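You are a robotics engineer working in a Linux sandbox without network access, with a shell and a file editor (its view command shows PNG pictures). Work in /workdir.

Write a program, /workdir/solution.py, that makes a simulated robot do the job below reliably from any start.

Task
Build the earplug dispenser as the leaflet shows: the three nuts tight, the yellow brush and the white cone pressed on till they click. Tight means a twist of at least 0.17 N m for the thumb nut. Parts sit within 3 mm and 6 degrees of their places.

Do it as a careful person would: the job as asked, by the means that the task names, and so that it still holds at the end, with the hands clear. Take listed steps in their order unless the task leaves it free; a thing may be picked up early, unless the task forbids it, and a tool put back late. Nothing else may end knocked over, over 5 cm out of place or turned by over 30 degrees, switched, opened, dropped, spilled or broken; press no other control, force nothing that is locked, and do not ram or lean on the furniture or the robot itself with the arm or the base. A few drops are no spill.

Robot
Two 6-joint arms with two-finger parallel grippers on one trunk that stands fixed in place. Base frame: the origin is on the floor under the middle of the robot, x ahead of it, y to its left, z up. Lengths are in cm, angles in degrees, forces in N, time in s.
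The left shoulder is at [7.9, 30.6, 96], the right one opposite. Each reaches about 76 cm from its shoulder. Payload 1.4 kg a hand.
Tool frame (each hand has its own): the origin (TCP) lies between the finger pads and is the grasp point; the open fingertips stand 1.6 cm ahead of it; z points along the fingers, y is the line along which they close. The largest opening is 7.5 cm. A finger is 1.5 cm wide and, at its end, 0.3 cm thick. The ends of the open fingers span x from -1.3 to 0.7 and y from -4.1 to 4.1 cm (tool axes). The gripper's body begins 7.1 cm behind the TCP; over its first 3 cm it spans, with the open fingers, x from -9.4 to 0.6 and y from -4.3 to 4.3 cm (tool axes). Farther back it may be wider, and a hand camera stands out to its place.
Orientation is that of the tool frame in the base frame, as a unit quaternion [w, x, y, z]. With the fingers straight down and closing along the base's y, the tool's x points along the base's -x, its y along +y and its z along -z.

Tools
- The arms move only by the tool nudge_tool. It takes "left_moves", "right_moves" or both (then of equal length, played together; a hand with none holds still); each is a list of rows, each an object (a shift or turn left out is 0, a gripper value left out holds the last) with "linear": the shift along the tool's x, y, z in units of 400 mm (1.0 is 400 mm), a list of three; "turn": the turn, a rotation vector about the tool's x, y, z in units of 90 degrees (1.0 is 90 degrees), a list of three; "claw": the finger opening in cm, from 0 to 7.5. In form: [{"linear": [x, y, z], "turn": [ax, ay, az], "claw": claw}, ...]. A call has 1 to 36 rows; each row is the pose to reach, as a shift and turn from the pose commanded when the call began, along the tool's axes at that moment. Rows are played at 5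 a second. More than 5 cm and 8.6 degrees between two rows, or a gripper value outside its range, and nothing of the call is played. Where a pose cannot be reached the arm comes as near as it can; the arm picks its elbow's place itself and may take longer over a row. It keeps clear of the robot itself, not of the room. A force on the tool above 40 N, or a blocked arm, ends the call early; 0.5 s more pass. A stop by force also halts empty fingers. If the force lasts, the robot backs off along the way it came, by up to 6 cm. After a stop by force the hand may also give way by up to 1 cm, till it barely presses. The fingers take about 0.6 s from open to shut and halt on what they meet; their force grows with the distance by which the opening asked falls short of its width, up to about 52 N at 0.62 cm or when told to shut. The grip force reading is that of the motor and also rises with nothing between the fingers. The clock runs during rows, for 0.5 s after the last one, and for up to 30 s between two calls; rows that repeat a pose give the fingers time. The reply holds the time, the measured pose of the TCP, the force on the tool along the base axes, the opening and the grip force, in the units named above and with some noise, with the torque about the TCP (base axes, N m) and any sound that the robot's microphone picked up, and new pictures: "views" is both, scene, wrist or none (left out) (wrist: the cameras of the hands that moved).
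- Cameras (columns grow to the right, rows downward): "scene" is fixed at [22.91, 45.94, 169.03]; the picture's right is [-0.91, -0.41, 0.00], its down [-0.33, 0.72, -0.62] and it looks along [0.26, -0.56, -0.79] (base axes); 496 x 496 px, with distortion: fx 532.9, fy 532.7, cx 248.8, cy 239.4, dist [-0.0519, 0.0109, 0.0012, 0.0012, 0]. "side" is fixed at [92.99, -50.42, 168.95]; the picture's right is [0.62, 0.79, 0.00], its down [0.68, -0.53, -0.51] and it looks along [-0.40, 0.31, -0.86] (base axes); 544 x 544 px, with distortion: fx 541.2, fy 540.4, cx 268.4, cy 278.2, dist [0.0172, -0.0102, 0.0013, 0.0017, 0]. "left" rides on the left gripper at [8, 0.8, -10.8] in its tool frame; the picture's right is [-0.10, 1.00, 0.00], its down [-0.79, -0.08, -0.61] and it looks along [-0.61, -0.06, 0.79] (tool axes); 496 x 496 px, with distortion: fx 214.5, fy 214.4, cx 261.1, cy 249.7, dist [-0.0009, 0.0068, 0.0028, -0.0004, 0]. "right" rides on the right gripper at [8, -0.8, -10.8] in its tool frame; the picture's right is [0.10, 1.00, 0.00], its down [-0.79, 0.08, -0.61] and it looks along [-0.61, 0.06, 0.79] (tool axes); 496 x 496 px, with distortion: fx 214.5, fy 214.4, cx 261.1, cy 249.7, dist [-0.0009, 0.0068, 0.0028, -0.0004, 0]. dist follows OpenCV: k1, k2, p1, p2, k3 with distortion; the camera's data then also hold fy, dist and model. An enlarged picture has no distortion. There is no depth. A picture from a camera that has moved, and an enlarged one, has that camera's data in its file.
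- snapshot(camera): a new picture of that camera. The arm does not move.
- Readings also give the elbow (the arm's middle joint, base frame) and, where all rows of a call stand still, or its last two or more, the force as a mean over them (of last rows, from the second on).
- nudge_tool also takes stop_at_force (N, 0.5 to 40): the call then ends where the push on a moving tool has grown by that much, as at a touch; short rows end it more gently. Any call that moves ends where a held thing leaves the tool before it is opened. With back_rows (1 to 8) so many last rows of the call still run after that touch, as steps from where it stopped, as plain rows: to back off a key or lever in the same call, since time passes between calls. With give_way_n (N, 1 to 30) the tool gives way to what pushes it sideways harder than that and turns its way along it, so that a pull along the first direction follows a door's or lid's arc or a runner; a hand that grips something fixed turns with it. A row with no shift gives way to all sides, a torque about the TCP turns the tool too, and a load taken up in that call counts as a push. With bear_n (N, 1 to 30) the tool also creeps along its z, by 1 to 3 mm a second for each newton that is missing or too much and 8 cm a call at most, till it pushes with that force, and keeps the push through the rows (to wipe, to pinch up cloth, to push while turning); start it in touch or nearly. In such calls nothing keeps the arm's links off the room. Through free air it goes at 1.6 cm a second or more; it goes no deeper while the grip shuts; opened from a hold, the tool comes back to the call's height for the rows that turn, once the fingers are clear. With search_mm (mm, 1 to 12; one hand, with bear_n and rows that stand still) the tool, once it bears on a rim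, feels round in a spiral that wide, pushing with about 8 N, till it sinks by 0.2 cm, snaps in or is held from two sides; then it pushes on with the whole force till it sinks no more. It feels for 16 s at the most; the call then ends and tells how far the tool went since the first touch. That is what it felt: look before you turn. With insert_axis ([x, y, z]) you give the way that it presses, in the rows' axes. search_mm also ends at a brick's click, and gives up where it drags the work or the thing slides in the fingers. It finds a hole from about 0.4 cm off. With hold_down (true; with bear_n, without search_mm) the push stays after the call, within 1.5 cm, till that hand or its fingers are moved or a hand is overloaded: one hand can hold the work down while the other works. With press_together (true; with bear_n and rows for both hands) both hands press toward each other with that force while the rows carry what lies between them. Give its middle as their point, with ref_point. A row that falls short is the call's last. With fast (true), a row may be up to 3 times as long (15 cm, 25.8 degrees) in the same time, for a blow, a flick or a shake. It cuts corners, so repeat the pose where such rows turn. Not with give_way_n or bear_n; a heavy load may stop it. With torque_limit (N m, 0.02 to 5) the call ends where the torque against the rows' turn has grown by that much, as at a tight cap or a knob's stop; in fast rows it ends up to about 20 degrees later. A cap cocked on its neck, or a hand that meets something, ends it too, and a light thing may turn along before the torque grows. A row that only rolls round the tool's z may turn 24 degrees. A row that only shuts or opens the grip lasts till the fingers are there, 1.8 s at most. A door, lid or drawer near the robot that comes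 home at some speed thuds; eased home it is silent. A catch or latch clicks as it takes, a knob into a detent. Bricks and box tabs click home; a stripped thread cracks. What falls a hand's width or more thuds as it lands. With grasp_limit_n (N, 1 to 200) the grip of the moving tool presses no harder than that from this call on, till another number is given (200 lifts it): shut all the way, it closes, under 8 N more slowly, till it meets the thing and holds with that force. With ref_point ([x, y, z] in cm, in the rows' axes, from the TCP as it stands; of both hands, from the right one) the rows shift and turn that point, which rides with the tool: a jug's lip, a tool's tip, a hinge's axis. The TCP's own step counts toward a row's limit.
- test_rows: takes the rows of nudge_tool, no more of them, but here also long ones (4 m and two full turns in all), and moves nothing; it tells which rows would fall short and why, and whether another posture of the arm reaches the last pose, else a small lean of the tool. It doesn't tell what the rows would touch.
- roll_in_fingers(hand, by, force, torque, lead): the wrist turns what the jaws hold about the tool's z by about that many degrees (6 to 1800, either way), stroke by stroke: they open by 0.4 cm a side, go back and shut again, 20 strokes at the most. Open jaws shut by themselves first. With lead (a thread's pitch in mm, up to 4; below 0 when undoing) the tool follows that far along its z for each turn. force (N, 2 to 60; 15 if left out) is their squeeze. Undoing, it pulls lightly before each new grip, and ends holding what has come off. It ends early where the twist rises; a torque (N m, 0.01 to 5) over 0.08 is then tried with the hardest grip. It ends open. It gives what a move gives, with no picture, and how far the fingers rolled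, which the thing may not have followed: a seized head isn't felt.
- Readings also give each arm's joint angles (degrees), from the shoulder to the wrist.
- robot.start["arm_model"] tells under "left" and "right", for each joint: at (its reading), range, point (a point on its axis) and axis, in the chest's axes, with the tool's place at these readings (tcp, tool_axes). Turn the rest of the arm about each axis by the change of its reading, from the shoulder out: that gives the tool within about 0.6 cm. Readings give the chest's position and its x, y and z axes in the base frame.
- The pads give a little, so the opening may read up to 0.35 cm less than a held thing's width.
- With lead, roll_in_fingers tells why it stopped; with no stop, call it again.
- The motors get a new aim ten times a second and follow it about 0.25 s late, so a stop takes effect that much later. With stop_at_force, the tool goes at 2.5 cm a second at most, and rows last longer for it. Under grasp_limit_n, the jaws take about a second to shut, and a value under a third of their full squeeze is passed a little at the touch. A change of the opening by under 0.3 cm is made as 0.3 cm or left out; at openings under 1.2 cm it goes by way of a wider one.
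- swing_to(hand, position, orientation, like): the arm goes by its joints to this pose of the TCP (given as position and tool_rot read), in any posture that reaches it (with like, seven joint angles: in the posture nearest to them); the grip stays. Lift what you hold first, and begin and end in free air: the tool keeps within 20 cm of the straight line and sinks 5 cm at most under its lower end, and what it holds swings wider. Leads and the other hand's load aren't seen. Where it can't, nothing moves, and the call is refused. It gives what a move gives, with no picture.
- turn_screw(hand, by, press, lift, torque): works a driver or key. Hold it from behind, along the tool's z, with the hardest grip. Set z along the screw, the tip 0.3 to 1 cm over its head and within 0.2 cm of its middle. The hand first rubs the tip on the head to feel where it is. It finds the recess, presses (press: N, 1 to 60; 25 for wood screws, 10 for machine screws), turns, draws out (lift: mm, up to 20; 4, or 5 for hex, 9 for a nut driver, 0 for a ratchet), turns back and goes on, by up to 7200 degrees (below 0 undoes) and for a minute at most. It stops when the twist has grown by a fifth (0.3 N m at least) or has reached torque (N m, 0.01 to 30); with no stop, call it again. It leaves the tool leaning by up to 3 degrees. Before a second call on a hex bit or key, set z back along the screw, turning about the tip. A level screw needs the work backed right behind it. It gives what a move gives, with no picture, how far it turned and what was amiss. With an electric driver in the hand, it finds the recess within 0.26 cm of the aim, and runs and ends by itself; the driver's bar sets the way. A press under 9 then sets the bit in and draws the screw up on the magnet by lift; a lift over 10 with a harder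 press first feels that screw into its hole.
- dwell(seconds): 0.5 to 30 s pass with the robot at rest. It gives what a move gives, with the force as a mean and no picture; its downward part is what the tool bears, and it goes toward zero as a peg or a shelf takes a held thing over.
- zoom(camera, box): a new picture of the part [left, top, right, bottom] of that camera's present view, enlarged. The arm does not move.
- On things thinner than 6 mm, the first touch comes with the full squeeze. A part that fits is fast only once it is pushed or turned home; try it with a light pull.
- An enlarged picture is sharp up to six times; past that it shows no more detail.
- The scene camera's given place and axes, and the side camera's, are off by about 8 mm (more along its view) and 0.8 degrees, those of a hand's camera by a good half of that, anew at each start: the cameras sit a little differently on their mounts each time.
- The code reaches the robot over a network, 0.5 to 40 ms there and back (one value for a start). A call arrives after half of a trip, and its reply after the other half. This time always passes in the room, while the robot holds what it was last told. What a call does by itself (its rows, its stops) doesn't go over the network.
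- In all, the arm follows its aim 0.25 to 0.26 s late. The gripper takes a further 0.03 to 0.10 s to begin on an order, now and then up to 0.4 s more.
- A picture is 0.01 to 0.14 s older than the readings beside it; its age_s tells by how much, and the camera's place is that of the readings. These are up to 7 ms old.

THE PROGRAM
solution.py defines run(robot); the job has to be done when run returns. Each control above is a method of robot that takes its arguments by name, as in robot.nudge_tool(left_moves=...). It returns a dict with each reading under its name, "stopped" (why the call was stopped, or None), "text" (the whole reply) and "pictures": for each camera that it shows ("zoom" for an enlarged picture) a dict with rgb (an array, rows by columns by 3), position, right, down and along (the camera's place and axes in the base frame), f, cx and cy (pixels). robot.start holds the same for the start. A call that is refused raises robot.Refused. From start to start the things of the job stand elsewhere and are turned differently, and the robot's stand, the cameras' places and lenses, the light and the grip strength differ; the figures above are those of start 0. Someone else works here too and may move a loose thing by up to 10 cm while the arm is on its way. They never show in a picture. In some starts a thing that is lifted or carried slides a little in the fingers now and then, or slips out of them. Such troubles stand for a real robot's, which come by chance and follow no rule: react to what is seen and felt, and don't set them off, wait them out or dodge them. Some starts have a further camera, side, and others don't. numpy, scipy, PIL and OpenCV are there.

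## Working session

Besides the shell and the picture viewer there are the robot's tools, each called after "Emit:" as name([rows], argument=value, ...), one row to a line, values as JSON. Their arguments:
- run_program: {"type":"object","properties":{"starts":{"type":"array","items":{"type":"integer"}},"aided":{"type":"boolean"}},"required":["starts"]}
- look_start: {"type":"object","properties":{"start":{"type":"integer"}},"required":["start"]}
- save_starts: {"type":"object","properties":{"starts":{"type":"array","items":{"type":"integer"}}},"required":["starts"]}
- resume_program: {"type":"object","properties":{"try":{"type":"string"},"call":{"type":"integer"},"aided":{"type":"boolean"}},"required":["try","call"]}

Start 0 reads:
clock: 0.0
left_position: [30.12, 38.74, 96.49]
left_tool_rot: [-0.017, -0.007, 1.0, 0.005]
left_ft_force: [0.4, -0.3, -0.6]
left_wrist_torque: [0.03, 0.02, 0.01]
left_gripper_width: 7.49
left_grip_force: 0.1
left_joint angles: [-16.6, 7.4, 0.0, 100.5, 73.8, 91.1, -15.8]
left_elbow: [11.2, 31.47, 122.2]
right_position: [29.89, -26.0, 99.03]
right_tool_rot: [0.005, -0.003, 1.0, 0.005]
right_ft_force: [-0.1, -0.2, -0.8]
right_wrist_torque: [0.02, 0.0, 0.01]
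right_gripper_width: 7.49
right_grip_force: 0.0
right_joint angles: [7.8, 2.3, 0.0, 99.9, 77.2, 89.5, 7.5]
right_elbow: [9.0, -29.59, 122.39]
chest position: [-0.0, 0.01, 96.0]
chest axes: [[1.0, 0.0, 0.0], [0.0, 1.0, 0.0], [0.0, 0.0, 1.0]]
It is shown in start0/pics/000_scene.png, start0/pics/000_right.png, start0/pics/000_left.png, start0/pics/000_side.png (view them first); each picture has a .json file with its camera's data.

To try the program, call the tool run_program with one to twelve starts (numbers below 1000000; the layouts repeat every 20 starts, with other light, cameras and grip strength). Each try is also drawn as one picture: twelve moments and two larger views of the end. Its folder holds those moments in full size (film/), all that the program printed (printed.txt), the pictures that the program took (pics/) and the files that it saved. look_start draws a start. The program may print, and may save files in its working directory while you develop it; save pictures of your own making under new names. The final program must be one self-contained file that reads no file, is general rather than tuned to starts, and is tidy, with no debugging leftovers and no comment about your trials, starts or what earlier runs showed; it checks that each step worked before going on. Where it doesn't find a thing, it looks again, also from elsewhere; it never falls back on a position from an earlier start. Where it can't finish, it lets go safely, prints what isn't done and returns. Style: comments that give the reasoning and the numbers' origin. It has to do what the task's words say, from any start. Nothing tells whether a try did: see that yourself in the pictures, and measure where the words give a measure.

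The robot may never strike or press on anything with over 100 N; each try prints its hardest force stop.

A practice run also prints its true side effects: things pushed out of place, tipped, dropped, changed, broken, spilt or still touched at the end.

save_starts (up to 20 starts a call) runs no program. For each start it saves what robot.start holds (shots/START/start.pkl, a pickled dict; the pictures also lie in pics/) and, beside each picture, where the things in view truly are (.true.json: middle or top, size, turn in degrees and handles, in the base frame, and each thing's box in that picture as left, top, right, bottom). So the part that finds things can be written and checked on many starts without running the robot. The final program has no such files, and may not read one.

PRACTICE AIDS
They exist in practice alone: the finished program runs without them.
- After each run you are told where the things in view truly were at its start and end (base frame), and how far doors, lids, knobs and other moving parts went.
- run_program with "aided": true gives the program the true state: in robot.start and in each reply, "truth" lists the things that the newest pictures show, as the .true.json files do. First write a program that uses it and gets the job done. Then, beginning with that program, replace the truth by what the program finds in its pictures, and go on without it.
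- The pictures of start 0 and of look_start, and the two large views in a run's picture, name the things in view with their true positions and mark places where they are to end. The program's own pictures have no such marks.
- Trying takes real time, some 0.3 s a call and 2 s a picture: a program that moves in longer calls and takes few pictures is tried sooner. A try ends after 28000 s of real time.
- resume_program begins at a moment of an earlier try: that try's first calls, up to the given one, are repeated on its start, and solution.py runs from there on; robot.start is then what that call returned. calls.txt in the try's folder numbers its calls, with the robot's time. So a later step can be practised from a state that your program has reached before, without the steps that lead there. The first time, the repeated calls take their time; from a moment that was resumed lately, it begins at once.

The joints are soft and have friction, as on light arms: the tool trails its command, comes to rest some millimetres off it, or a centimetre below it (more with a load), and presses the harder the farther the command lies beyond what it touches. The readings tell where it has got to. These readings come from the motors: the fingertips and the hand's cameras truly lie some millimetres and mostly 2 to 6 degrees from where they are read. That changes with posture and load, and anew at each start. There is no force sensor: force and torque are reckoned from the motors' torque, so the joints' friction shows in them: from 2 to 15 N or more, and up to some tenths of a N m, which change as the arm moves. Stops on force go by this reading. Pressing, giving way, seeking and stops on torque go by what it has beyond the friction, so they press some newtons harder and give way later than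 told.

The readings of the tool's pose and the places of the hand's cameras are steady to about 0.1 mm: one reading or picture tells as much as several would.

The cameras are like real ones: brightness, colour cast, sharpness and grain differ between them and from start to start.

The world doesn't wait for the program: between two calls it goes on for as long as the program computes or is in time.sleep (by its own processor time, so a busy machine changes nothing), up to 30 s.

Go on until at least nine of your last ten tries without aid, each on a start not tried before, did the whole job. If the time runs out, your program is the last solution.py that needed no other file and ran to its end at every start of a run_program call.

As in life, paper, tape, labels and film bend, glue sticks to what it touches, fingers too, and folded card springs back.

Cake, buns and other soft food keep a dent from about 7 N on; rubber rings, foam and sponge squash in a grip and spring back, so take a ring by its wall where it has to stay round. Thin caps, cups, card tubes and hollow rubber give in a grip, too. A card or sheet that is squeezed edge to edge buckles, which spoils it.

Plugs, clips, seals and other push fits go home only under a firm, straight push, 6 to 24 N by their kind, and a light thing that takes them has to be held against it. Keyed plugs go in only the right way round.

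```bash
cd /workdir; ls -laR . | head -50; nproc; free -g; python3 -c "import numpy, scipy, cv2, PIL; print(numpy.__version__, scipy.__version__, cv2.__version__, PIL.__version__)"; for f in start0/pics/*.json; do echo $f; cat $f; echo; done
```

```text
.:
total 16
drwxr-xr-x  4 agent agent 4096 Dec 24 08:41 .
drwxr-xr-x 22 root  root  4096 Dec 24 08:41 ..
drwxr-xr-x  2 agent agent 4096 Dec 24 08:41 pics
drwxr-xr-x  3 agent agent 4096 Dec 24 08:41 start0

./pics:
total 8
drwxr-xr-x 2 agent agent 4096 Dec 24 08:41 .
drwxr-xr-x 4 agent agent 4096 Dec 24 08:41 ..

./start0:
total 12
drwxr-xr-x 3 agent agent 4096 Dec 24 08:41 .
drwxr-xr-x 4 agent agent 4096 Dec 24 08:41 ..
drwxr-xr-x 2 agent agent 4096 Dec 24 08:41 pics

./start0/pics:
total 1476
drwxr-xr-x 2 agent agent   4096 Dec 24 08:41 .
drwxr-xr-x 3 agent agent   4096 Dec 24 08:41 ..
-rw-r--r-- 1 agent agent    274 Jan  1  1970 000_left.json
-rw-r--r-- 1 agent agent 316169 Jan  1  1970 000_left.png
-rw-r--r-- 1 agent agent    274 Jan  1  1970 000_right.json
-rw-r--r-- 1 agent agent 333365 Jan  1  1970 000_right.png
-rw-r--r-- 1 agent agent    275 Jan  1  1970 000_scene.json
-rw-r--r-- 1 agent agent 360602 Jan  1  1970 000_scene.png
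-rw-r--r-- 1 agent agent    273 Jan  1  1970 000_side.json
-rw-r--r-- 1 agent agent 466597 Jan  1  1970 000_side.png
2
               total        used        free      shared  buff/cache   available
Mem:               3           0           3           0           0           3
Swap:              0           0           0
2.3.5 1.16.1 4.12.0 12.3.0
start0/pics/000_left.json
{"position": [22.51, 39.33, 107.5], "right": [0.085, 0.9963, 0.0065], "down": [0.8074, -0.0727, 0.5855], "along": [0.5839, -0.0445, -0.8106], "f": 214.5, "cx": 261.1, "cy": 249.7, "fy": 214.4, "dist": [-0.0009, 0.0068, 0.0028, -0.0004, 0], "model": "radial", "age_s": 0.109}
start0/pics/000_right.json
{"position": [21.77, -26.87, 109.78], "right": [-0.1019, 0.9947, 0.01], "down": [0.7791, 0.0736, 0.6226], "along": [0.6186, 0.0712, -0.7825], "f": 214.5, "cx": 261.1, "cy": 249.7, "fy": 214.4, "dist": [-0.0009, 0.0068, 0.0028, -0.0004, 0], "model": "radial", "age_s": 0.106}
start0/pics/000_scene.json
{"position": [22.91, 45.94, 169.03], "right": [-0.9104, -0.4137, 0.0], "down": [-0.3256, 0.7166, -0.6168], "along": [0.2551, -0.5615, -0.7872], "f": 532.9, "cx": 248.8, "cy": 239.4, "fy": 532.7, "dist": [-0.0519, 0.0109, 0.0012, 0.0012, 0], "model": "radial", "age_s": 0.106}
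start0/pics/000_side.json
{"position": [92.99, -50.42, 168.95], "right": [0.6182, 0.786, 0.0], "down": [0.6774, -0.5327, -0.5074], "along": [-0.3988, 0.3136, -0.8617], "f": 541.2, "cx": 268.4, "cy": 278.2, "fy": 540.4, "dist": [0.0172, -0.0102, 0.0013, 0.0017, 0], "model": "radial", "age_s": 0.114}
```

View /workdir/start0/pics/000_scene.png

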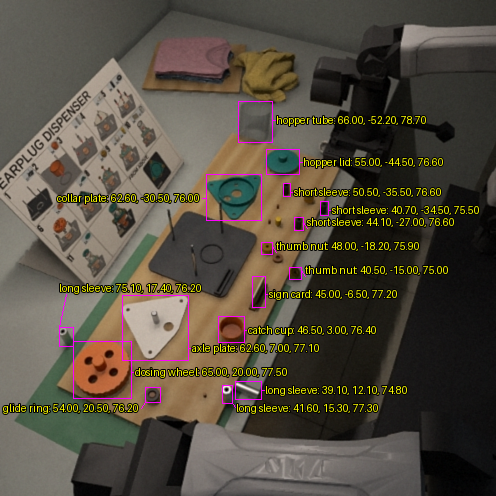

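View /workdir/start0/pics/000_right.png

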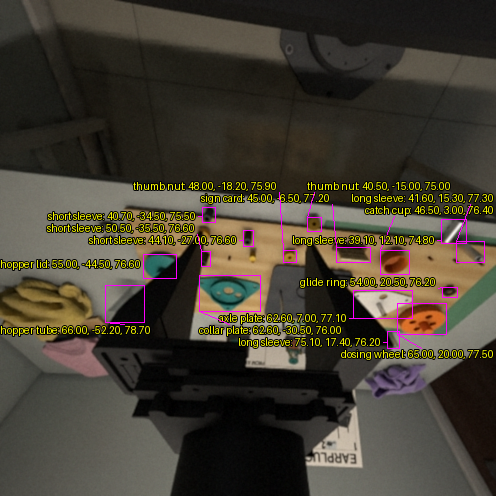

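View /workdir/start0/pics/000_left.png

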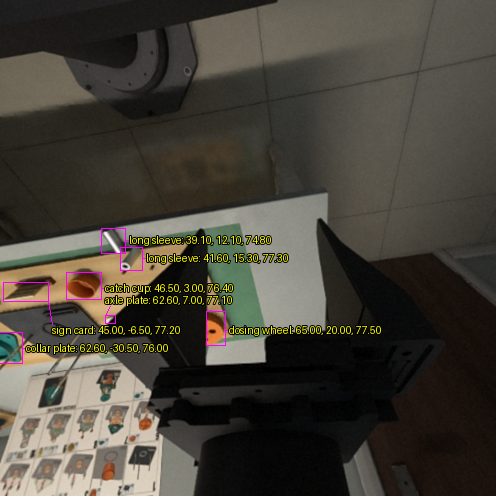

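View /workdir/start0/pics/000_side.png

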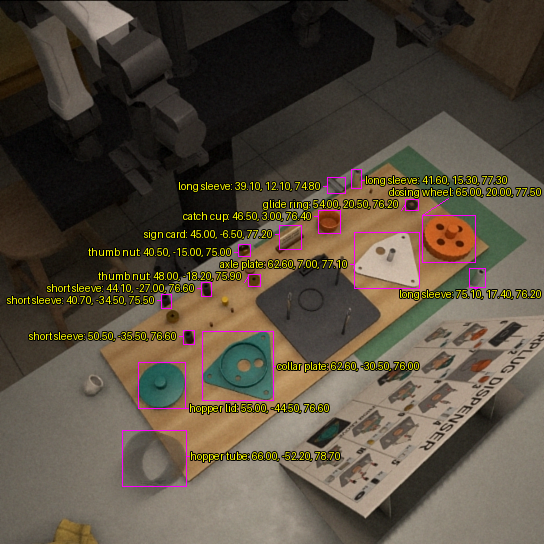

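Emit:
save_starts(starts=[0,1,2,3,4,5,6,7,8,9,10,11,12,13,14,15,16,17,18,19])

```text
shots/0: start.pkl, pics/000_scene.true.json, pics/000_right.true.json, pics/000_left.true.json, pics/000_side.true.json
shots/1: start.pkl, pics/000_scene.true.json, pics/000_right.true.json, pics/000_left.true.json, pics/000_side.true.json
shots/2: start.pkl, pics/000_scene.true.json, pics/000_right.true.json, pics/000_left.true.json, pics/000_side.true.json
shots/3: start.pkl, pics/000_scene.true.json, pics/000_right.true.json, pics/000_left.true.json, pics/000_side.true.json
shots/4: start.pkl, pics/000_scene.true.json, pics/000_right.true.json, pics/000_left.true.json, pics/000_side.true.json
shots/5: start.pkl, pics/000_scene.true.json, pics/000_right.true.json, pics/000_left.true.json, pics/000_side.true.json
shots/6: start.pkl, pics/000_scene.true.json, pics/000_right.true.json, pics/000_left.true.json, pics/000_side.true.json
shots/7: start.pkl, pics/000_scene.true.json, pics/000_right.true.json, pics/000_left.true.json, pics/000_side.true.json
shots/8: start.pkl, pics/000_scene.true.json, pics/000_right.true.json, pics/000_left.true.json, pics/000_side.true.json
shots/9: start.pkl, pics/000_scene.true.json, pics/000_right.true.json, pics/000_left.true.json, pics/000_side.true.json
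shots/10: start.pkl, pics/000_scene.true.json, pics/000_right.true.json, pics/000_left.true.json, pics/000_side.true.json
shots/11: start.pkl, pics/000_scene.true.json, pics/000_right.true.json, pics/000_left.true.json, pics/000_side.true.json
shots/12: start.pkl, pics/000_scene.true.json, pics/000_right.true.json, pics/000_left.true.json, pics/000_side.true.json
shots/13: start.pkl, pics/000_scene.true.json, pics/000_right.true.json, pics/000_left.true.json, pics/000_side.true.json
shots/14: start.pkl, pics/000_scene.true.json, pics/000_right.true.json, pics/000_left.true.json, pics/000_side.true.json
shots/15: start.pkl, pics/000_scene.true.json, pics/000_right.true.json, pics/000_left.true.json, pics/000_side.true.json
shots/16: start.pkl, pics/000_scene.true.json, pics/000_right.true.json, pics/000_left.true.json, pics/000_side.true.json
shots/17: start.pkl, pics/000_scene.true.json, pics/000_right.true.json, pics/000_left.true.json, pics/000_side.true.json
shots/18: start.pkl, pics/000_scene.true.json, pics/000_right.true.json, pics/000_left.true.json, pics/000_side.true.json
shots/19: start.pkl, pics/000_scene.true.json, pics/000_right.true.json, pics/000_left.true.json, pics/000_side.true.json
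```

```bash
cd /workdir; ls shots/0 shots/0/pics; cat shots/0/pics/000_scene.true.json; echo; python3 -c "
import pickle
d=pickle.load(open('shots/0/start.pkl','rb'))
for k,v in d.items():
    if k=='pictures':
        for c,p in v.items(): print(c,{a:(b if a!='rgb' else b.shape) for a,b in p.items()})
    else: print(k,repr(v))
"; ls shots/*/pics/*side.png | wc -l
```

```text
shots/0:
pics
start.pkl

shots/0/pics:
000_left.json
000_left.png
000_left.true.json
000_right.json
000_right.png
000_right.true.json
000_scene.json
000_scene.png
000_scene.true.json
000_side.json
000_side.png
000_side.true.json
{"time_s": 0.0, "things": [{"name": "catch cup", "centre": [46.5, 3.0, 76.4], "size": [4.8, 4.8, 2.6], "yaw": -90.0, "tilt": 0, "foot_top_z": [75.1, 77.7], "box": [218, 316, 244, 342]}, {"name": "long sleeve", "centre": [39.1, 12.1, 74.8], "size": [1.6, 1.6, 4.5], "yaw": 90.0, "tilt": 90, "foot_top_z": [73.7, 75.9], "box": [235, 381, 261, 399]}, {"name": "long sleeve", "centre": [41.6, 15.3, 77.3], "size": [1.6, 1.6, 4.5], "yaw": -70.0, "tilt": 0, "foot_top_z": [75.1, 79.6], "box": [222, 385, 232, 403]}, {"name": "long sleeve", "centre": [75.1, 17.4, 76.2], "size": [1.6, 1.6, 4.5], "yaw": 20.0, "tilt": 0, "foot_top_z": [74.0, 78.5], "box": [59, 327, 73, 346]}, {"name": "axle plate", "centre": [62.6, 7.0, 77.1], "size": [14.8, 12.5, 3.9], "yaw": -90.0, "tilt": 0, "foot_top_z": [75.1, 79.0], "box": [122, 295, 188, 360]}, {"name": "glide ring", "centre": [54.0, 20.5, 76.2], "size": [2.6, 2.6, 0.6], "yaw": -90.0, "tilt": 0, "foot_top_z": [75.9, 76.5], "box": [145, 387, 160, 402]}, {"name": "dosing wheel", "centre": [65.0, 20.0, 77.5], "size": [10.3, 10.3, 4.8], "yaw": -90.0, "tilt": 0, "foot_top_z": [75.1, 79.9], "box": [73, 341, 131, 398]}, {"name": "short sleeve", "centre":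 [40.7, -34.5, 75.5], "size": [1.6, 1.6, 3.0], "yaw": -83.0, "tilt": 0, "foot_top_z": [74.0, 77.0], "box": [320, 201, 328, 215]}, {"name": "short sleeve", "centre": [44.1, -27.0, 76.6], "size": [1.6, 1.6, 3.0], "yaw": 16.0, "tilt": 0, "foot_top_z": [75.1, 78.1], "box": [294, 217, 303, 230]}, {"name": "short sleeve", "centre": [50.5, -35.5, 76.6], "size": [1.6, 1.6, 3.0], "yaw": -90.0, "tilt": 0, "foot_top_z": [75.1, 78.1], "box": [283, 183, 290, 196]}, {"name": "collar plate", "centre": [62.6, -30.5, 76.0], "size": [14.8, 12.5, 1.7], "yaw": -90.0, "tilt": 0, "foot_top_z": [75.1, 76.8], "box": [206, 174, 261, 220]}, {"name": "hopper tube", "centre": [66.0, -52.2, 78.7], "size": [8.0, 8.0, 8.0], "yaw": -2.0, "tilt": 12, "foot_top_z": [74.0, 83.5], "box": [238, 101, 272, 142]}, {"name": "hopper lid", "centre": [55.0, -44.5, 76.6], "size": [8.4, 8.4, 3.0], "yaw": -90.0, "tilt": 0, "foot_top_z": [75.1, 78.1], "box": [266, 149, 299, 174]}, {"name": "sign card", "centre": [45.0, -6.5, 77.2], "size": [5.6, 0.3, 4.2], "yaw": -90.0, "tilt": 0, "foot_top_z": [75.1, 79.3], "box": [252, 276, 265, 307]}, {"name": "thumb nut", "centre": [40.5, -15.0, 75.0], "size": [2.4, 2.4, 1.6], "yaw": 94.0, "tilt": 23, "foot_top_z": [73.8, 76.3], "box": [289, 267, 301, 279]}, {"name": "thumb nut", "centre": [48.0, -18.2, 75.9], "size": [2.4, 2.4, 1.6], "yaw": -78.0, "tilt": 0, "foot_top_z": [75.1, 76.7], "box": [261, 242, 272, 254]}]}
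stopped None
text 'clock: 0.0\nleft_position: [30.12, 38.74, 96.49]\nleft_tool_rot: [-0.017, -0.007, 1.0, 0.005]\nleft_ft_force: [0.4, -0.3, -0.6]\nleft_wrist_torque: [0.03, 0.02, 0.01]\nleft_gripper_width: 7.49\nleft_grip_force: 0.1\nleft_joint angles: [-16.6, 7.4, 0.0, 100.5, 73.8, 91.1, -15.8]\nleft_elbow: [11.2, 31.47, 122.2]\nright_position: [29.89, -26.0, 99.03]\nright_tool_rot: [0.005, -0.003, 1.0, 0.005]\nright_ft_force: [-0.1, -0.2, -0.8]\nright_wrist_torque: [0.02, 0.0, 0.01]\nright_gripper_width: 7.49\nright_grip_force: 0.0\nright_joint angles: [7.8, 2.3, 0.0, 99.9, 77.2, 89.5, 7.5]\nright_elbow: [9.0, -29.59, 122.39]\nchest position: [-0.0, 0.01, 96.0]\nchest axes: [[1.0, 0.0, 0.0], [0.0, 1.0, 0.0], [0.0, 0.0, 1.0]]'
clock 0.0
left_position [30.12, 38.74, 96.49]
left_tool_rot [-0.017, -0.007, 1.0, 0.005]
left_ft_force [0.4, -0.3, -0.6]
left_wrist_torque [0.03, 0.02, 0.01]
left_gripper_width 7.49
left_grip_force 0.1
left_joint angles [-16.6, 7.4, 0.0, 100.5, 73.8, 91.1, -15.8]
left_elbow [11.2, 31.47, 122.2]
right_position [29.89, -26.0, 99.03]
right_tool_rot [0.005, -0.003, 1.0, 0.005]
right_ft_force [-0.1, -0.2, -0.8]
right_wrist_torque [0.02, 0.0, 0.01]
right_gripper_width 7.49
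right_grip_force 0.0
right_joint angles [7.8, 2.3, 0.0, 99.9, 77.2, 89.5, 7.5]
right_elbow [9.0, -29.59, 122.39]
chest position [-0.0, 0.01, 96.0]
chest axes [[1.0, 0.0, 0.0], [0.0, 1.0, 0.0], [0.0, 0.0, 1.0]]
scene {'position': array([ 22.91,  45.94, 169.03]), 'right': array([-0.9104, -0.4137,  0.    ]), 'down': array([-0.3256,  0.7166, -0.6168]), 'along': array([ 0.2551, -0.5615, -0.7872]), 'f': 532.9, 'cx': 248.8, 'cy': 239.4, 'fy': 532.7, 'dist': array([-0.0519,  0.0109,  0.0012,  0.0012,  0.    ]), 'model': 'radial', 'age_s': 0.106, 'rgb': (496, 496, 3)}
right {'position': array([ 21.77, -26.87, 109.78]), 'right': array([-0.1019,  0.9947,  0.01  ]), 'down': array([0.7791, 0.0736, 0.6226]), 'along': array([ 0.6186,  0.0712, -0.7825]), 'f': 214.5, 'cx': 261.1, 'cy': 249.7, 'fy': 214.4, 'dist': array([-0.0009,  0.0068,  0.0028, -0.0004,  0.    ]), 'model': 'radial', 'age_s': 0.106, 'rgb': (496, 496, 3)}
left {'position': array([ 22.51,  39.33, 107.5 ]), 'right': array([0.085 , 0.9963, 0.0065]), 'down': array([ 0.8074, -0.0727,  0.5855]), 'along': array([ 0.5839, -0.0445, -0.8106]), 'f': 214.5, 'cx': 261.1, 'cy': 249.7, 'fy': 214.4, 'dist': array([-0.0009,  0.0068,  0.0028, -0.0004,  0.    ]), 'model': 'radial', 'age_s': 0.109, 'rgb': (496, 496, 3)}
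side {'position': array([ 92.99, -50.42, 168.95]), 'right': array([0.6182, 0.786 , 0.    ]), 'down': array([ 0.6774, -0.5327, -0.5074]), 'along': array([-0.3988,  0.3136, -0.8617]), 'f': 541.2, 'cx': 268.4, 'cy': 278.2, 'fy': 540.4, 'dist': array([ 0.0172, -0.0102,  0.0013,  0.0017,  0.    ]), 'model': 'radial', 'age_s': 0.114, 'rgb': (544, 544, 3)}
arm_model {'left': {'at': [-16.58, 7.43, 0.0, 100.51, 73.77, 91.06, -15.81], 'range': [[-148.0, 173.0], [-88.0, 118.0], [0.0, 0.0], [2.0, 175.0], [-88.0, 88.0], [2.0, 178.0], [-118.0, 118.0]], 'point': [[6.0, 30.0, -4.09], [7.92, 30.57, 0.0], [7.92, 30.57, 0.0], [11.19, 31.54, 26.18], [35.3, 38.72, 24.34], [38.87, 39.79, 16.83], [34.97, 38.69, 13.42]], 'axis': [[0.0, 0.0, -1.0], [-0.2854, 0.9584, 0.0], [0.0, 0.0, 0.0], [-0.2854, 0.9584, 0.0], [-0.2854, 0.9584, 0.0], [0.958, 0.2853, -0.0297], [0.0337, -0.0092, 0.9994]], 'slides': [False, False, False, False, False, False, False], 'tcp': [30.13, 38.76, 0.47], 'tool_axes': [[-0.9993, -0.0134, 0.0336], [-0.0131, 0.9999, 0.0096], [-0.0337, 0.0092, -0.9994]]}, 'right': {'at': [7.75, 2.28, 0.0, 99.86, 77.15, 89.46, 7.48], 'range': [[-148.0, 173.0], [-88.0, 118.0], [0.0, 0.0], [2.0, 175.0], [-88.0, 88.0], [2.0, 178.0], [-118.0, 118.0]], 'point': [[6.0, -30.0, -4.09], [7.98, -29.73, 0.0], [7.98, -29.73, 0.0], [9.02, -29.59, 26.38], [34.0, -26.19, 27.09], [38.01, -25.64, 19.74], [34.13, -26.14, 16.16]], 'axis': [[0.0, 0.0, 1.0], [-0.1349, 0.9909, 0.0], [0.0, 0.0, 0.0], [-0.1349, 0.9909, 0.0], [-0.1349, 0.9909, 0.0], [-0.9908, -0.1349, -0.0124], [0.011, 0.0111, -0.9999]], 'slides': [False, False, False, False, False, False, False], 'tcp': [29.88, -26.01, 3.02], 'tool_axes': [[-0.9999, -0.0048, -0.011], [-0.0049, 0.9999, 0.011], [0.011, 0.0111, -0.9999]]}}
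20
```

```bash
cd /workdir; cat > solution.py <<'EOF'
from PIL import Image
def run(robot):
    i=0
    for cam,box in [('scene',[0,50,190,290]),('scene',[0,140,90,230]),('scene',[50,60,140,150]),('scene',[90,100,180,190]),('scene',[40,130,130,220]),('scene',[20,190,110,280]),('scene',[70,160,160,250]),
                    ('scene',[140,170,330,330]),('scene',[50,280,270,420]),('side',[130,230,290,390]),('side',[240,240,390,390]),('side',[320,160,490,300]),('side',[110,320,280,490])]:
        r=robot.zoom(camera=cam,box=box)
        p=r['pictures']['zoom']
        print({k:v for k,v in p.items() if k!='rgb'},p['rgb'].shape)
        Image.fromarray(p['rgb']).save(f'z{i}.png'); i+=1
    print(r['text'])
    print(robot.start.get('truth'))
EOF
python3 - <<'EOF'
import json,glob
for s in range(20):
    d={}
    for f in glob.glob(f'/workdir/shots/{s}/pics/*.true.json'):
        for t in json.load(open(f))['things']:
            d[(t['name'],tuple(t.get('centre',t.get('top',[]))))]=t
    print('---',s)
    for k in sorted(d): 
        t=d[k]; print('  ',k,t['size'],t['yaw'],t['tilt'],t['foot_top_z'],{a:b for a,b in t.items() if a not in('name','centre','size','yaw','tilt','foot_top_z','box')})
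    if s==4: break
EOF
```

```text
--- 0
   ('axle plate', (62.6, 7.0, 77.1)) [14.8, 12.5, 3.9] -90.0 0 [75.1, 79.0] {}
   ('catch cup', (46.5, 3.0, 76.4)) [4.8, 4.8, 2.6] -90.0 0 [75.1, 77.7] {}
   ('collar plate', (62.6, -30.5, 76.0)) [14.8, 12.5, 1.7] -90.0 0 [75.1, 76.8] {}
   ('dosing wheel', (65.0, 20.0, 77.5)) [10.3, 10.3, 4.8] -90.0 0 [75.1, 79.9] {}
   ('glide ring', (54.0, 20.5, 76.2)) [2.6, 2.6, 0.6] -90.0 0 [75.9, 76.5] {}
   ('hopper lid', (55.0, -44.5, 76.6)) [8.4, 8.4, 3.0] -90.0 0 [75.1, 78.1] {}
   ('hopper tube', (66.0, -52.2, 78.7)) [8.0, 8.0, 8.0] -2.0 12 [74.0, 83.5] {}
   ('long sleeve', (39.1, 12.1, 74.8)) [1.6, 1.6, 4.5] 90.0 90 [73.7, 75.9] {}
   ('long sleeve', (41.6, 15.3, 77.3)) [1.6, 1.6, 4.5] -70.0 0 [75.1, 79.6] {}
   ('long sleeve', (75.1, 17.4, 76.2)) [1.6, 1.6, 4.5] 20.0 0 [74.0, 78.5] {}
   ('short sleeve', (40.7, -34.5, 75.5)) [1.6, 1.6, 3.0] -83.0 0 [74.0, 77.0] {}
   ('short sleeve', (44.1, -27.0, 76.6)) [1.6, 1.6, 3.0] 16.0 0 [75.1, 78.1] {}
   ('short sleeve', (50.5, -35.5, 76.6)) [1.6, 1.6, 3.0] -90.0 0 [75.1, 78.1] {}
   ('sign card', (45.0, -6.5, 77.2)) [5.6, 0.3, 4.2] -90.0 0 [75.1, 79.3] {}
   ('thumb nut', (40.5, -15.0, 75.0)) [2.4, 2.4, 1.6] 94.0 23 [73.8, 76.3] {}
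   ('thumb nut', (48.0, -18.2, 75.9)) [2.4, 2.4, 1.6] -78.0 0 [75.1, 76.7] {}
--- 1
   ('axle plate', (62.6, 7.0, 77.1)) [14.8, 12.5, 3.9] -90.0 0 [75.1, 79.0] {}
   ('catch cup', (46.5, 3.0, 76.4)) [4.8, 4.8, 2.6] -90.0 0 [75.1, 77.7] {}
   ('collar plate', (62.6, -30.5, 76.0)) [14.8, 12.5, 1.7] -90.0 0 [75.1, 76.8] {}
   ('dosing wheel', (65.0, 20.0, 77.5)) [10.3, 10.3, 4.8] -90.0 0 [75.1, 79.9] {}
   ('glide ring', (54.0, 20.5, 76.2)) [2.6, 2.6, 0.6] -90.0 0 [75.9, 76.5] {}
   ('hopper lid', (54.4, -48.0, 76.6)) [8.4, 8.4, 3.0] 28.0 0 [75.1, 78.1] {}
   ('hopper tube', (70.4, -46.0, 79.1)) [8.0, 8.0, 8.0] 105.0 0 [75.1, 83.1] {}
   ('long sleeve', (39.2, 23.7, 74.8)) [1.6, 1.6, 4.5] 87.0 90 [73.7, 75.9] {}
   ('long sleeve', (41.8, 12.6, 77.3)) [1.6, 1.6, 4.5] 132.0 0 [75.1, 79.6] {}
   ('long sleeve', (46.8, 25.0, 77.3)) [1.6, 1.6, 4.5] 133.0 0 [75.1, 79.6] {}
   ('short sleeve', (50.5, -35.5, 76.6)) [1.6, 1.6, 3.0] -90.0 0 [75.1, 78.1] {}
   ('short sleeve', (50.5, -25.5, 76.6)) [1.6, 1.6, 3.0] -90.0 0 [75.1, 78.1] {}
   ('short sleeve', (53.5, -35.2, 76.6)) [1.6, 1.6, 3.0] -178.0 0 [75.1, 78.1] {}
   ('sign card', (45.0, -6.5, 77.2)) [5.6, 0.3, 4.2] -90.0 0 [75.1, 79.3] {}
   ('thumb nut', (47.8, -21.3, 75.9)) [2.4, 2.4, 1.6] 115.0 0 [75.1, 76.7] {}
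   ('thumb nut', (74.7, -26.3, 74.8)) [2.4, 2.4, 1.6] 179.0 0 [74.0, 75.6] {}
--- 2
   ('axle plate', (62.6, 7.0, 77.1)) [14.8, 12.5, 3.9] -90.0 0 [75.1, 79.0] {}
   ('catch cup', (46.5, 3.0, 76.4)) [4.8, 4.8, 2.6] -90.0 0 [75.1, 77.7] {}
   ('collar plate', (62.6, -30.5, 76.0)) [14.8, 12.5, 1.7] -90.0 0 [75.1, 76.8] {}
   ('dosing wheel', (65.0, 20.0, 77.5)) [10.3, 10.3, 4.8] -90.0 0 [75.1, 79.9] {}
   ('glide ring', (54.0, 20.5, 76.2)) [2.6, 2.6, 0.6] -90.0 0 [75.9, 76.5] {}
   ('hopper lid', (50.4, -53.3, 76.1)) [8.4, 8.4, 3.0] -144.0 10 [73.6, 78.5] {}
   ('hopper tube', (75.6, -41.4, 78.0)) [8.0, 8.0, 8.0] -30.0 0 [74.0, 82.0] {}
   ('long sleeve', (39.6, 15.8, 76.2)) [1.6, 1.6, 4.5] 37.0 0 [74.0, 78.5] {}
   ('long sleeve', (48.1, -12.5, 77.3)) [1.6, 1.6, 4.5] -51.0 0 [75.1, 79.6] {}
   ('long sleeve', (72.6, 25.1, 76.2)) [1.6, 1.6, 4.5] -119.0 0 [74.0, 78.5] {}
   ('short sleeve', (39.2, -18.5, 74.8)) [1.6, 1.6, 3.0] 86.0 90 [73.7, 75.9] {}
   ('short sleeve', (48.7, -32.6, 76.6)) [1.6, 1.6, 3.0] 6.0 0 [75.1, 78.1] {}
   ('short sleeve', (50.5, -35.5, 76.6)) [1.6, 1.6, 3.0] -90.0 0 [75.1, 78.1] {}
   ('sign card', (45.0, -6.5, 77.2)) [5.6, 0.3, 4.2] -90.0 0 [75.1, 79.3] {}
   ('thumb nut', (47.8, -23.8, 75.9)) [2.4, 2.4, 1.6] -176.0 0 [75.1, 76.7] {}
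   ('thumb nut', (74.5, -26.3, 74.8)) [2.4, 2.4, 1.6] 156.0 0 [74.0, 75.6] {}
--- 3
   ('axle plate', (62.6, 2.0, 77.1)) [14.8, 12.5, 3.9] -90.0 0 [75.1, 79.0] {}
   ('catch cup', (46.5, -2.0, 76.4)) [4.8, 4.8, 2.6] -90.0 0 [75.1, 77.7] {}
   ('collar plate', (62.6, -35.5, 76.0)) [14.8, 12.5, 1.7] -90.0 0 [75.1, 76.8] {}
   ('dosing wheel', (65.0, 15.0, 77.5)) [10.3, 10.3, 4.8] -90.0 0 [75.1, 79.9] {}
   ('glide ring', (54.0, 15.5, 76.2)) [2.6, 2.6, 0.6] -90.0 0 [75.9, 76.5] {}
   ('hopper lid', (43.6, -57.0, 76.2)) [8.4, 8.4, 3.0] -116.0 12 [73.5, 78.9] {}
   ('hopper tube', (70.8, -55.8, 78.6)) [8.0, 8.0, 8.0] -6.0 10 [73.7, 83.5] {}
   ('long sleeve', (46.2, 24.9, 76.2)) [1.6, 1.6, 4.5] -94.0 0 [74.0, 78.5] {}
   ('long sleeve', (48.0, -15.3, 77.3)) [1.6, 1.6, 4.5] -32.0 0 [75.1, 79.6] {}
   ('long sleeve', (63.9, 22.7, 76.2)) [1.6, 1.6, 4.5] 31.0 0 [74.0, 78.5] {}
   ('short sleeve', (43.1, -25.0, 76.6)) [1.6, 1.6, 3.0] 132.0 0 [75.1, 78.1] {}
   ('short sleeve', (50.5, -40.5, 76.6)) [1.6, 1.6, 3.0] -90.0 0 [75.1, 78.1] {}
   ('short sleeve', (74.4, -35.3, 75.5)) [1.6, 1.6, 3.0] 21.0 0 [74.0, 77.0] {}
   ('sign card', (45.0, -11.5, 77.2)) [5.6, 0.3, 4.2] -90.0 0 [75.1, 79.3] {}
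   ('thumb nut', (39.1, -19.5, 75.2)) [2.4, 2.4, 1.6] 85.0 90 [73.8, 76.6] {}
   ('thumb nut', (47.0, -29.3, 75.9)) [2.4, 2.4, 1.6] 59.0 0 [75.1, 76.7] {}
--- 4
   ('axle plate', (62.6, 7.0, 77.1)) [14.8, 12.5, 3.9] -90.0 0 [75.1, 79.0] {}
   ('catch cup', (46.5, 3.0, 76.4)) [4.8, 4.8, 2.6] -90.0 0 [75.1, 77.7] {}
   ('collar plate', (62.6, -30.5, 76.0)) [14.8, 12.5, 1.7] -90.0 0 [75.1, 76.8] {}
   ('dosing wheel', (65.0, 20.0, 77.5)) [10.3, 10.3, 4.8] -90.0 0 [75.1, 79.9] {}
   ('glide ring', (54.0, 20.5, 76.2)) [2.6, 2.6, 0.6] -90.0 0 [75.9, 76.5] {}
   ('hopper lid', (57.0, -44.6, 76.6)) [8.4, 8.4, 3.0] 106.0 0 [75.1, 78.1] {}
   ('hopper tube', (72.0, -50.7, 78.6)) [8.0, 8.0, 8.0] -87.0 9 [73.7, 83.5] {}
   ('long sleeve', (39.9, 10.1, 76.2)) [1.6, 1.6, 4.5] 110.0 0 [74.0, 78.5] {}
   ('long sleeve', (41.6, 19.8, 77.3)) [1.6, 1.6, 4.5] 67.0 0 [75.1, 79.6] {}
   ('long sleeve', (56.0, 30.1, 76.2)) [1.6, 1.6, 4.5] -64.0 0 [74.0, 78.5] {}
   ('short sleeve', (41.6, -18.0, 76.6)) [1.6, 1.6, 3.0] -112.0 0 [75.1, 78.1] {}
   ('short sleeve', (46.1, -20.0, 76.6)) [1.6, 1.6, 3.0] -28.0 0 [75.1, 78.1] {}
   ('short sleeve', (48.5, -36.4, 76.6)) [1.6, 1.6, 3.0] 110.0 0 [75.1, 78.1] {}
   ('sign card', (45.0, -6.5, 77.2)) [5.6, 0.3, 4.2] -90.0 0 [75.1, 79.3] {}
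   ('thumb nut', (42.4, -24.6, 75.9)) [2.4, 2.4, 1.6] -66.0 0 [75.1, 76.7] {}
   ('thumb nut', (45.7, -14.3, 75.9)) [2.4, 2.4, 1.6] -96.0 0 [75.1, 76.7] {}
```

Emit:
run_program(starts=[0], aided=true)

```text
start 0: the program ran to its end; ended at 2 s after 13 calls; force stops 0; side effects: none; picture: runs/002_start0/film.png
truly, at the start (base frame, cm): catch cup middle [46.5, 3.0, 76.4], turned -90.0 degrees; long sleeve middle [39.1, 12.1, 74.8], turned 90.0 degrees; long sleeve middle [41.6, 15.3, 77.3], turned -70.0 degrees; long sleeve middle [75.1, 17.4, 76.2], turned 20.0 degrees; axle plate middle [62.6, 7.0, 77.1], turned -90.0 degrees; glide ring middle [54.0, 20.5, 76.2], turned -90.0 degrees; dosing wheel middle [65.0, 20.0, 77.5], turned -90.0 degrees; short sleeve middle [40.7, -34.5, 75.5], turned -83.0 degrees; short sleeve middle [44.1, -27.0, 76.6], turned 16.0 degrees; short sleeve middle [50.5, -35.5, 76.6], turned -90.0 degrees; collar plate middle [62.6, -30.5, 76.0], turned -90.0 degrees; hopper tube middle [66.0, -52.2, 78.7], turned -2.0 degrees; hopper lid middle [55.0, -44.5, 76.6], turned -90.0 degrees; sign card middle [45.0, -6.5, 77.2], turned -90.0 degrees; thumb nut middle [40.5, -15.0, 75.0], turned 94.0 degrees; thumb nut middle [48.0, -18.2, 75.9], turned -78.0 degrees
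truly, at the end (base frame, cm): catch cup middle [46.5, 3.0, 76.4], turned -90.0 degrees; long sleeve middle [39.1, 12.1, 74.8], turned 90.0 degrees; long sleeve middle [41.6, 15.3, 77.3], turned -70.0 degrees; long sleeve middle [75.1, 17.4, 76.2], turned 20.0 degrees; axle plate middle [62.6, 7.0, 77.1], turned -90.0 degrees; glide ring middle [54.0, 20.5, 76.2], turned -90.0 degrees; dosing wheel middle [65.0, 20.0, 77.5], turned -90.0 degrees; short sleeve middle [40.7, -34.5, 75.5], turned -83.0 degrees; short sleeve middle [44.1, -27.0, 76.6], turned 16.0 degrees; short sleeve middle [50.5, -35.5, 76.6], turned -90.0 degrees; collar plate middle [62.6, -30.5, 76.0], turned -90.0 degrees; hopper tube middle [66.0, -52.2, 78.7], turned -2.0 degrees; hopper lid middle [55.0, -44.5, 76.6], turned -90.0 degrees; sign card middle [45.0, -6.5, 77.2], turned -90.0 degrees; thumb nut middle [40.5, -15.0, 75.0], turned 94.0 degrees; thumb nut middle [48.0, -18.2, 75.9], turned -78.0 degrees
]), 'f': 1740.7, 'cx': -165.8, 'cy': 427.2, 'age_s': 0.123} (544, 544, 3)
{'position': array([ 92.99, -50.42, 168.95]), 'right': array([0.6182, 0.786 , 0.    ]), 'down': array([ 0.6774, -0.5327, -0.5074]), 'along': array([-0.3988,  0.3136, -0.8617]), 'f': 1731.5, 'cx': 506.8, 'cy': -133.0, 'age_s': 0.108} (544, 544, 3)
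3.20 times; it has an f, cx and cy of its own
[{'name': 'catch cup', 'centre': [46.5, 3.0, 76.4], 'size': [4.8, 4.8, 2.6], 'yaw': -90.0, 'tilt': 0, 'foot_top_z': [75.1, 77.7]}, {'name': 'long sleeve', 'centre': [39.1, 12.1, 74.8], 'size': [1.6, 1.6, 4.5], 'yaw': 90.0, 'tilt': 90, 'foot_top_z': [73.7, 75.9]}, {'name': 'long sleeve', 'centre': [41.6, 15.3, 77.3], 'size': [1.6, 1.6, 4.5], 'yaw': -70.0, 'tilt': 0, 'foot_top_z': [75.1, 79.6]}, {'name': 'long sleeve', 'centre': [75.1, 17.4, 76.2], 'size': [1.6, 1.6, 4.5], 'yaw': 20.0, 'tilt': 0, 'foot_top_z': [74.0, 78.5]}, {'name': 'axle plate', 'centre': [62.6, 7.0, 77.1], 'size': [14.8, 12.5, 3.9], 'yaw': -90.0, 'tilt': 0, 'foot_top_z': [75.1, 79.0]}, {'name': 'glide ring', 'centre': [54.0, 20.5, 76.2], 'size': [2.6, 2.6, 0.6], 'yaw': -90.0, 'tilt': 0, 'foot_top_z': [75.9, 76.5]}, {'name': 'dosing wheel', 'centre': [65.0, 20.0, 77.5], 'size': [10.3, 10.3, 4.8], 'yaw': -90.0, 'tilt': 0, 'foot_top_z': [75.1, 79.9]}, {'name': 'short sleeve', 'centre': [40.7, -34.5, 75.5], 'size': [1.6, 1.6, 3.0], 'yaw': -83.0, 'tilt': 0, 'foot_top_z': [74.0, 77.0]}, {'name': 'short sleeve', 'centre': [44.1, -27.0, 76.6], 'size': [1.6, 1.6, 3.0], 'yaw': 16.0, 'tilt': 0, 'foot_top_z': [75.1, 78.1]}, {'name': 'short sleeve', 'centre': [50.5, -35.5, 76.6], 'size': [1.6, 1.6, 3.0], 'yaw': -90.0, 'tilt': 0, 'foot_top_z': [75.1, 78.1]}, {'name': 'collar plate', 'centre': [62.6, -30.5, 76.0], 'size': [14.8, 12.5, 1.7], 'yaw': -90.0, 'tilt': 0, 'foot_top_z': [75.1, 76.8]}, {'name': 'hopper tube', 'centre': [66.0, -52.2, 78.7], 'size': [8.0, 8.0, 8.0], 'yaw': -2.0, 'tilt': 12, 'foot_top_z': [74.0, 83.5]}, {'name': 'hopper lid', 'centre': [55.0, -44.5, 76.6], 'size': [8.4, 8.4, 3.0], 'yaw': -90.0, 'tilt': 0, 'foot_top_z': [75.1, 78.1]}, {'name': 'sign card',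 'centre': [45.0, -6.5, 77.2], 'size': [5.6, 0.3, 4.2], 'yaw': -90.0, 'tilt': 0, 'foot_top_z': [75.1, 79.3]}, {'name': 'thumb nut', 'centre': [40.5, -15.0, 75.0], 'size': [2.4, 2.4, 1.6], 'yaw': 94.0, 'tilt': 23, 'foot_top_z': [73.8, 76.3]}, {'name': 'thumb nut', 'centre': [48.0, -18.2, 75.9], 'size': [2.4, 2.4, 1.6], 'yaw': -78.0, 'tilt': 0, 'foot_top_z': [75.1, 76.7]}]
```

```bash
cd /workdir; ls -R runs | head -70; cd runs/002_start0; python3 -c "
from PIL import Image
def mont(fs,out,n):
    ims=[Image.open(f) for f in fs]
    w=max(i.width for i in ims);h=max(i.height for i in ims)
    M=Image.new('RGB',(w*n,h*((len(ims)+n-1)//n)))
    for k,i in enumerate(ims): M.paste(i,(k%n*w,k//n*h))
    M.save(out)
mont([f'z{i}.png' for i in range(1,7)],'/tmp/a.png',3)
mont([f'z{i}.png' for i in range(7,13)],'/tmp/b.png',3)
"
```

```text
runs:
002_start0

runs/002_start0:
calls.txt
film
film.png
pics
printed.txt
solution.py
z0.png
z1.png
z10.png
z11.png
z12.png
z2.png
z3.png
z4.png
z5.png
z6.png
z7.png
z8.png
z9.png

runs/002_start0/film:
00_0s.png
01_0s.png
02_0s.png
03_0s.png
04_0s.png
05_0s.png
06_2s.png
07_2s.png
08_2s.png
09_2s.png
10_2s.png
11_2s.png

runs/002_start0/pics:
000_left.json
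000_left.png
000_right.json
000_right.png
000_scene.json
000_scene.png
000_side.json
000_side.png
001_zoom.json
001_zoom.png
002_zoom.json
002_zoom.png
003_zoom.json
003_zoom.png
004_zoom.json
004_zoom.png
005_zoom.json
005_zoom.png
006_zoom.json
006_zoom.png
007_zoom.json
007_zoom.png
008_zoom.json
008_zoom.png
009_zoom.json
009_zoom.png
010_zoom.json
010_zoom.png
011_zoom.json
011_zoom.png
012_zoom.json
```

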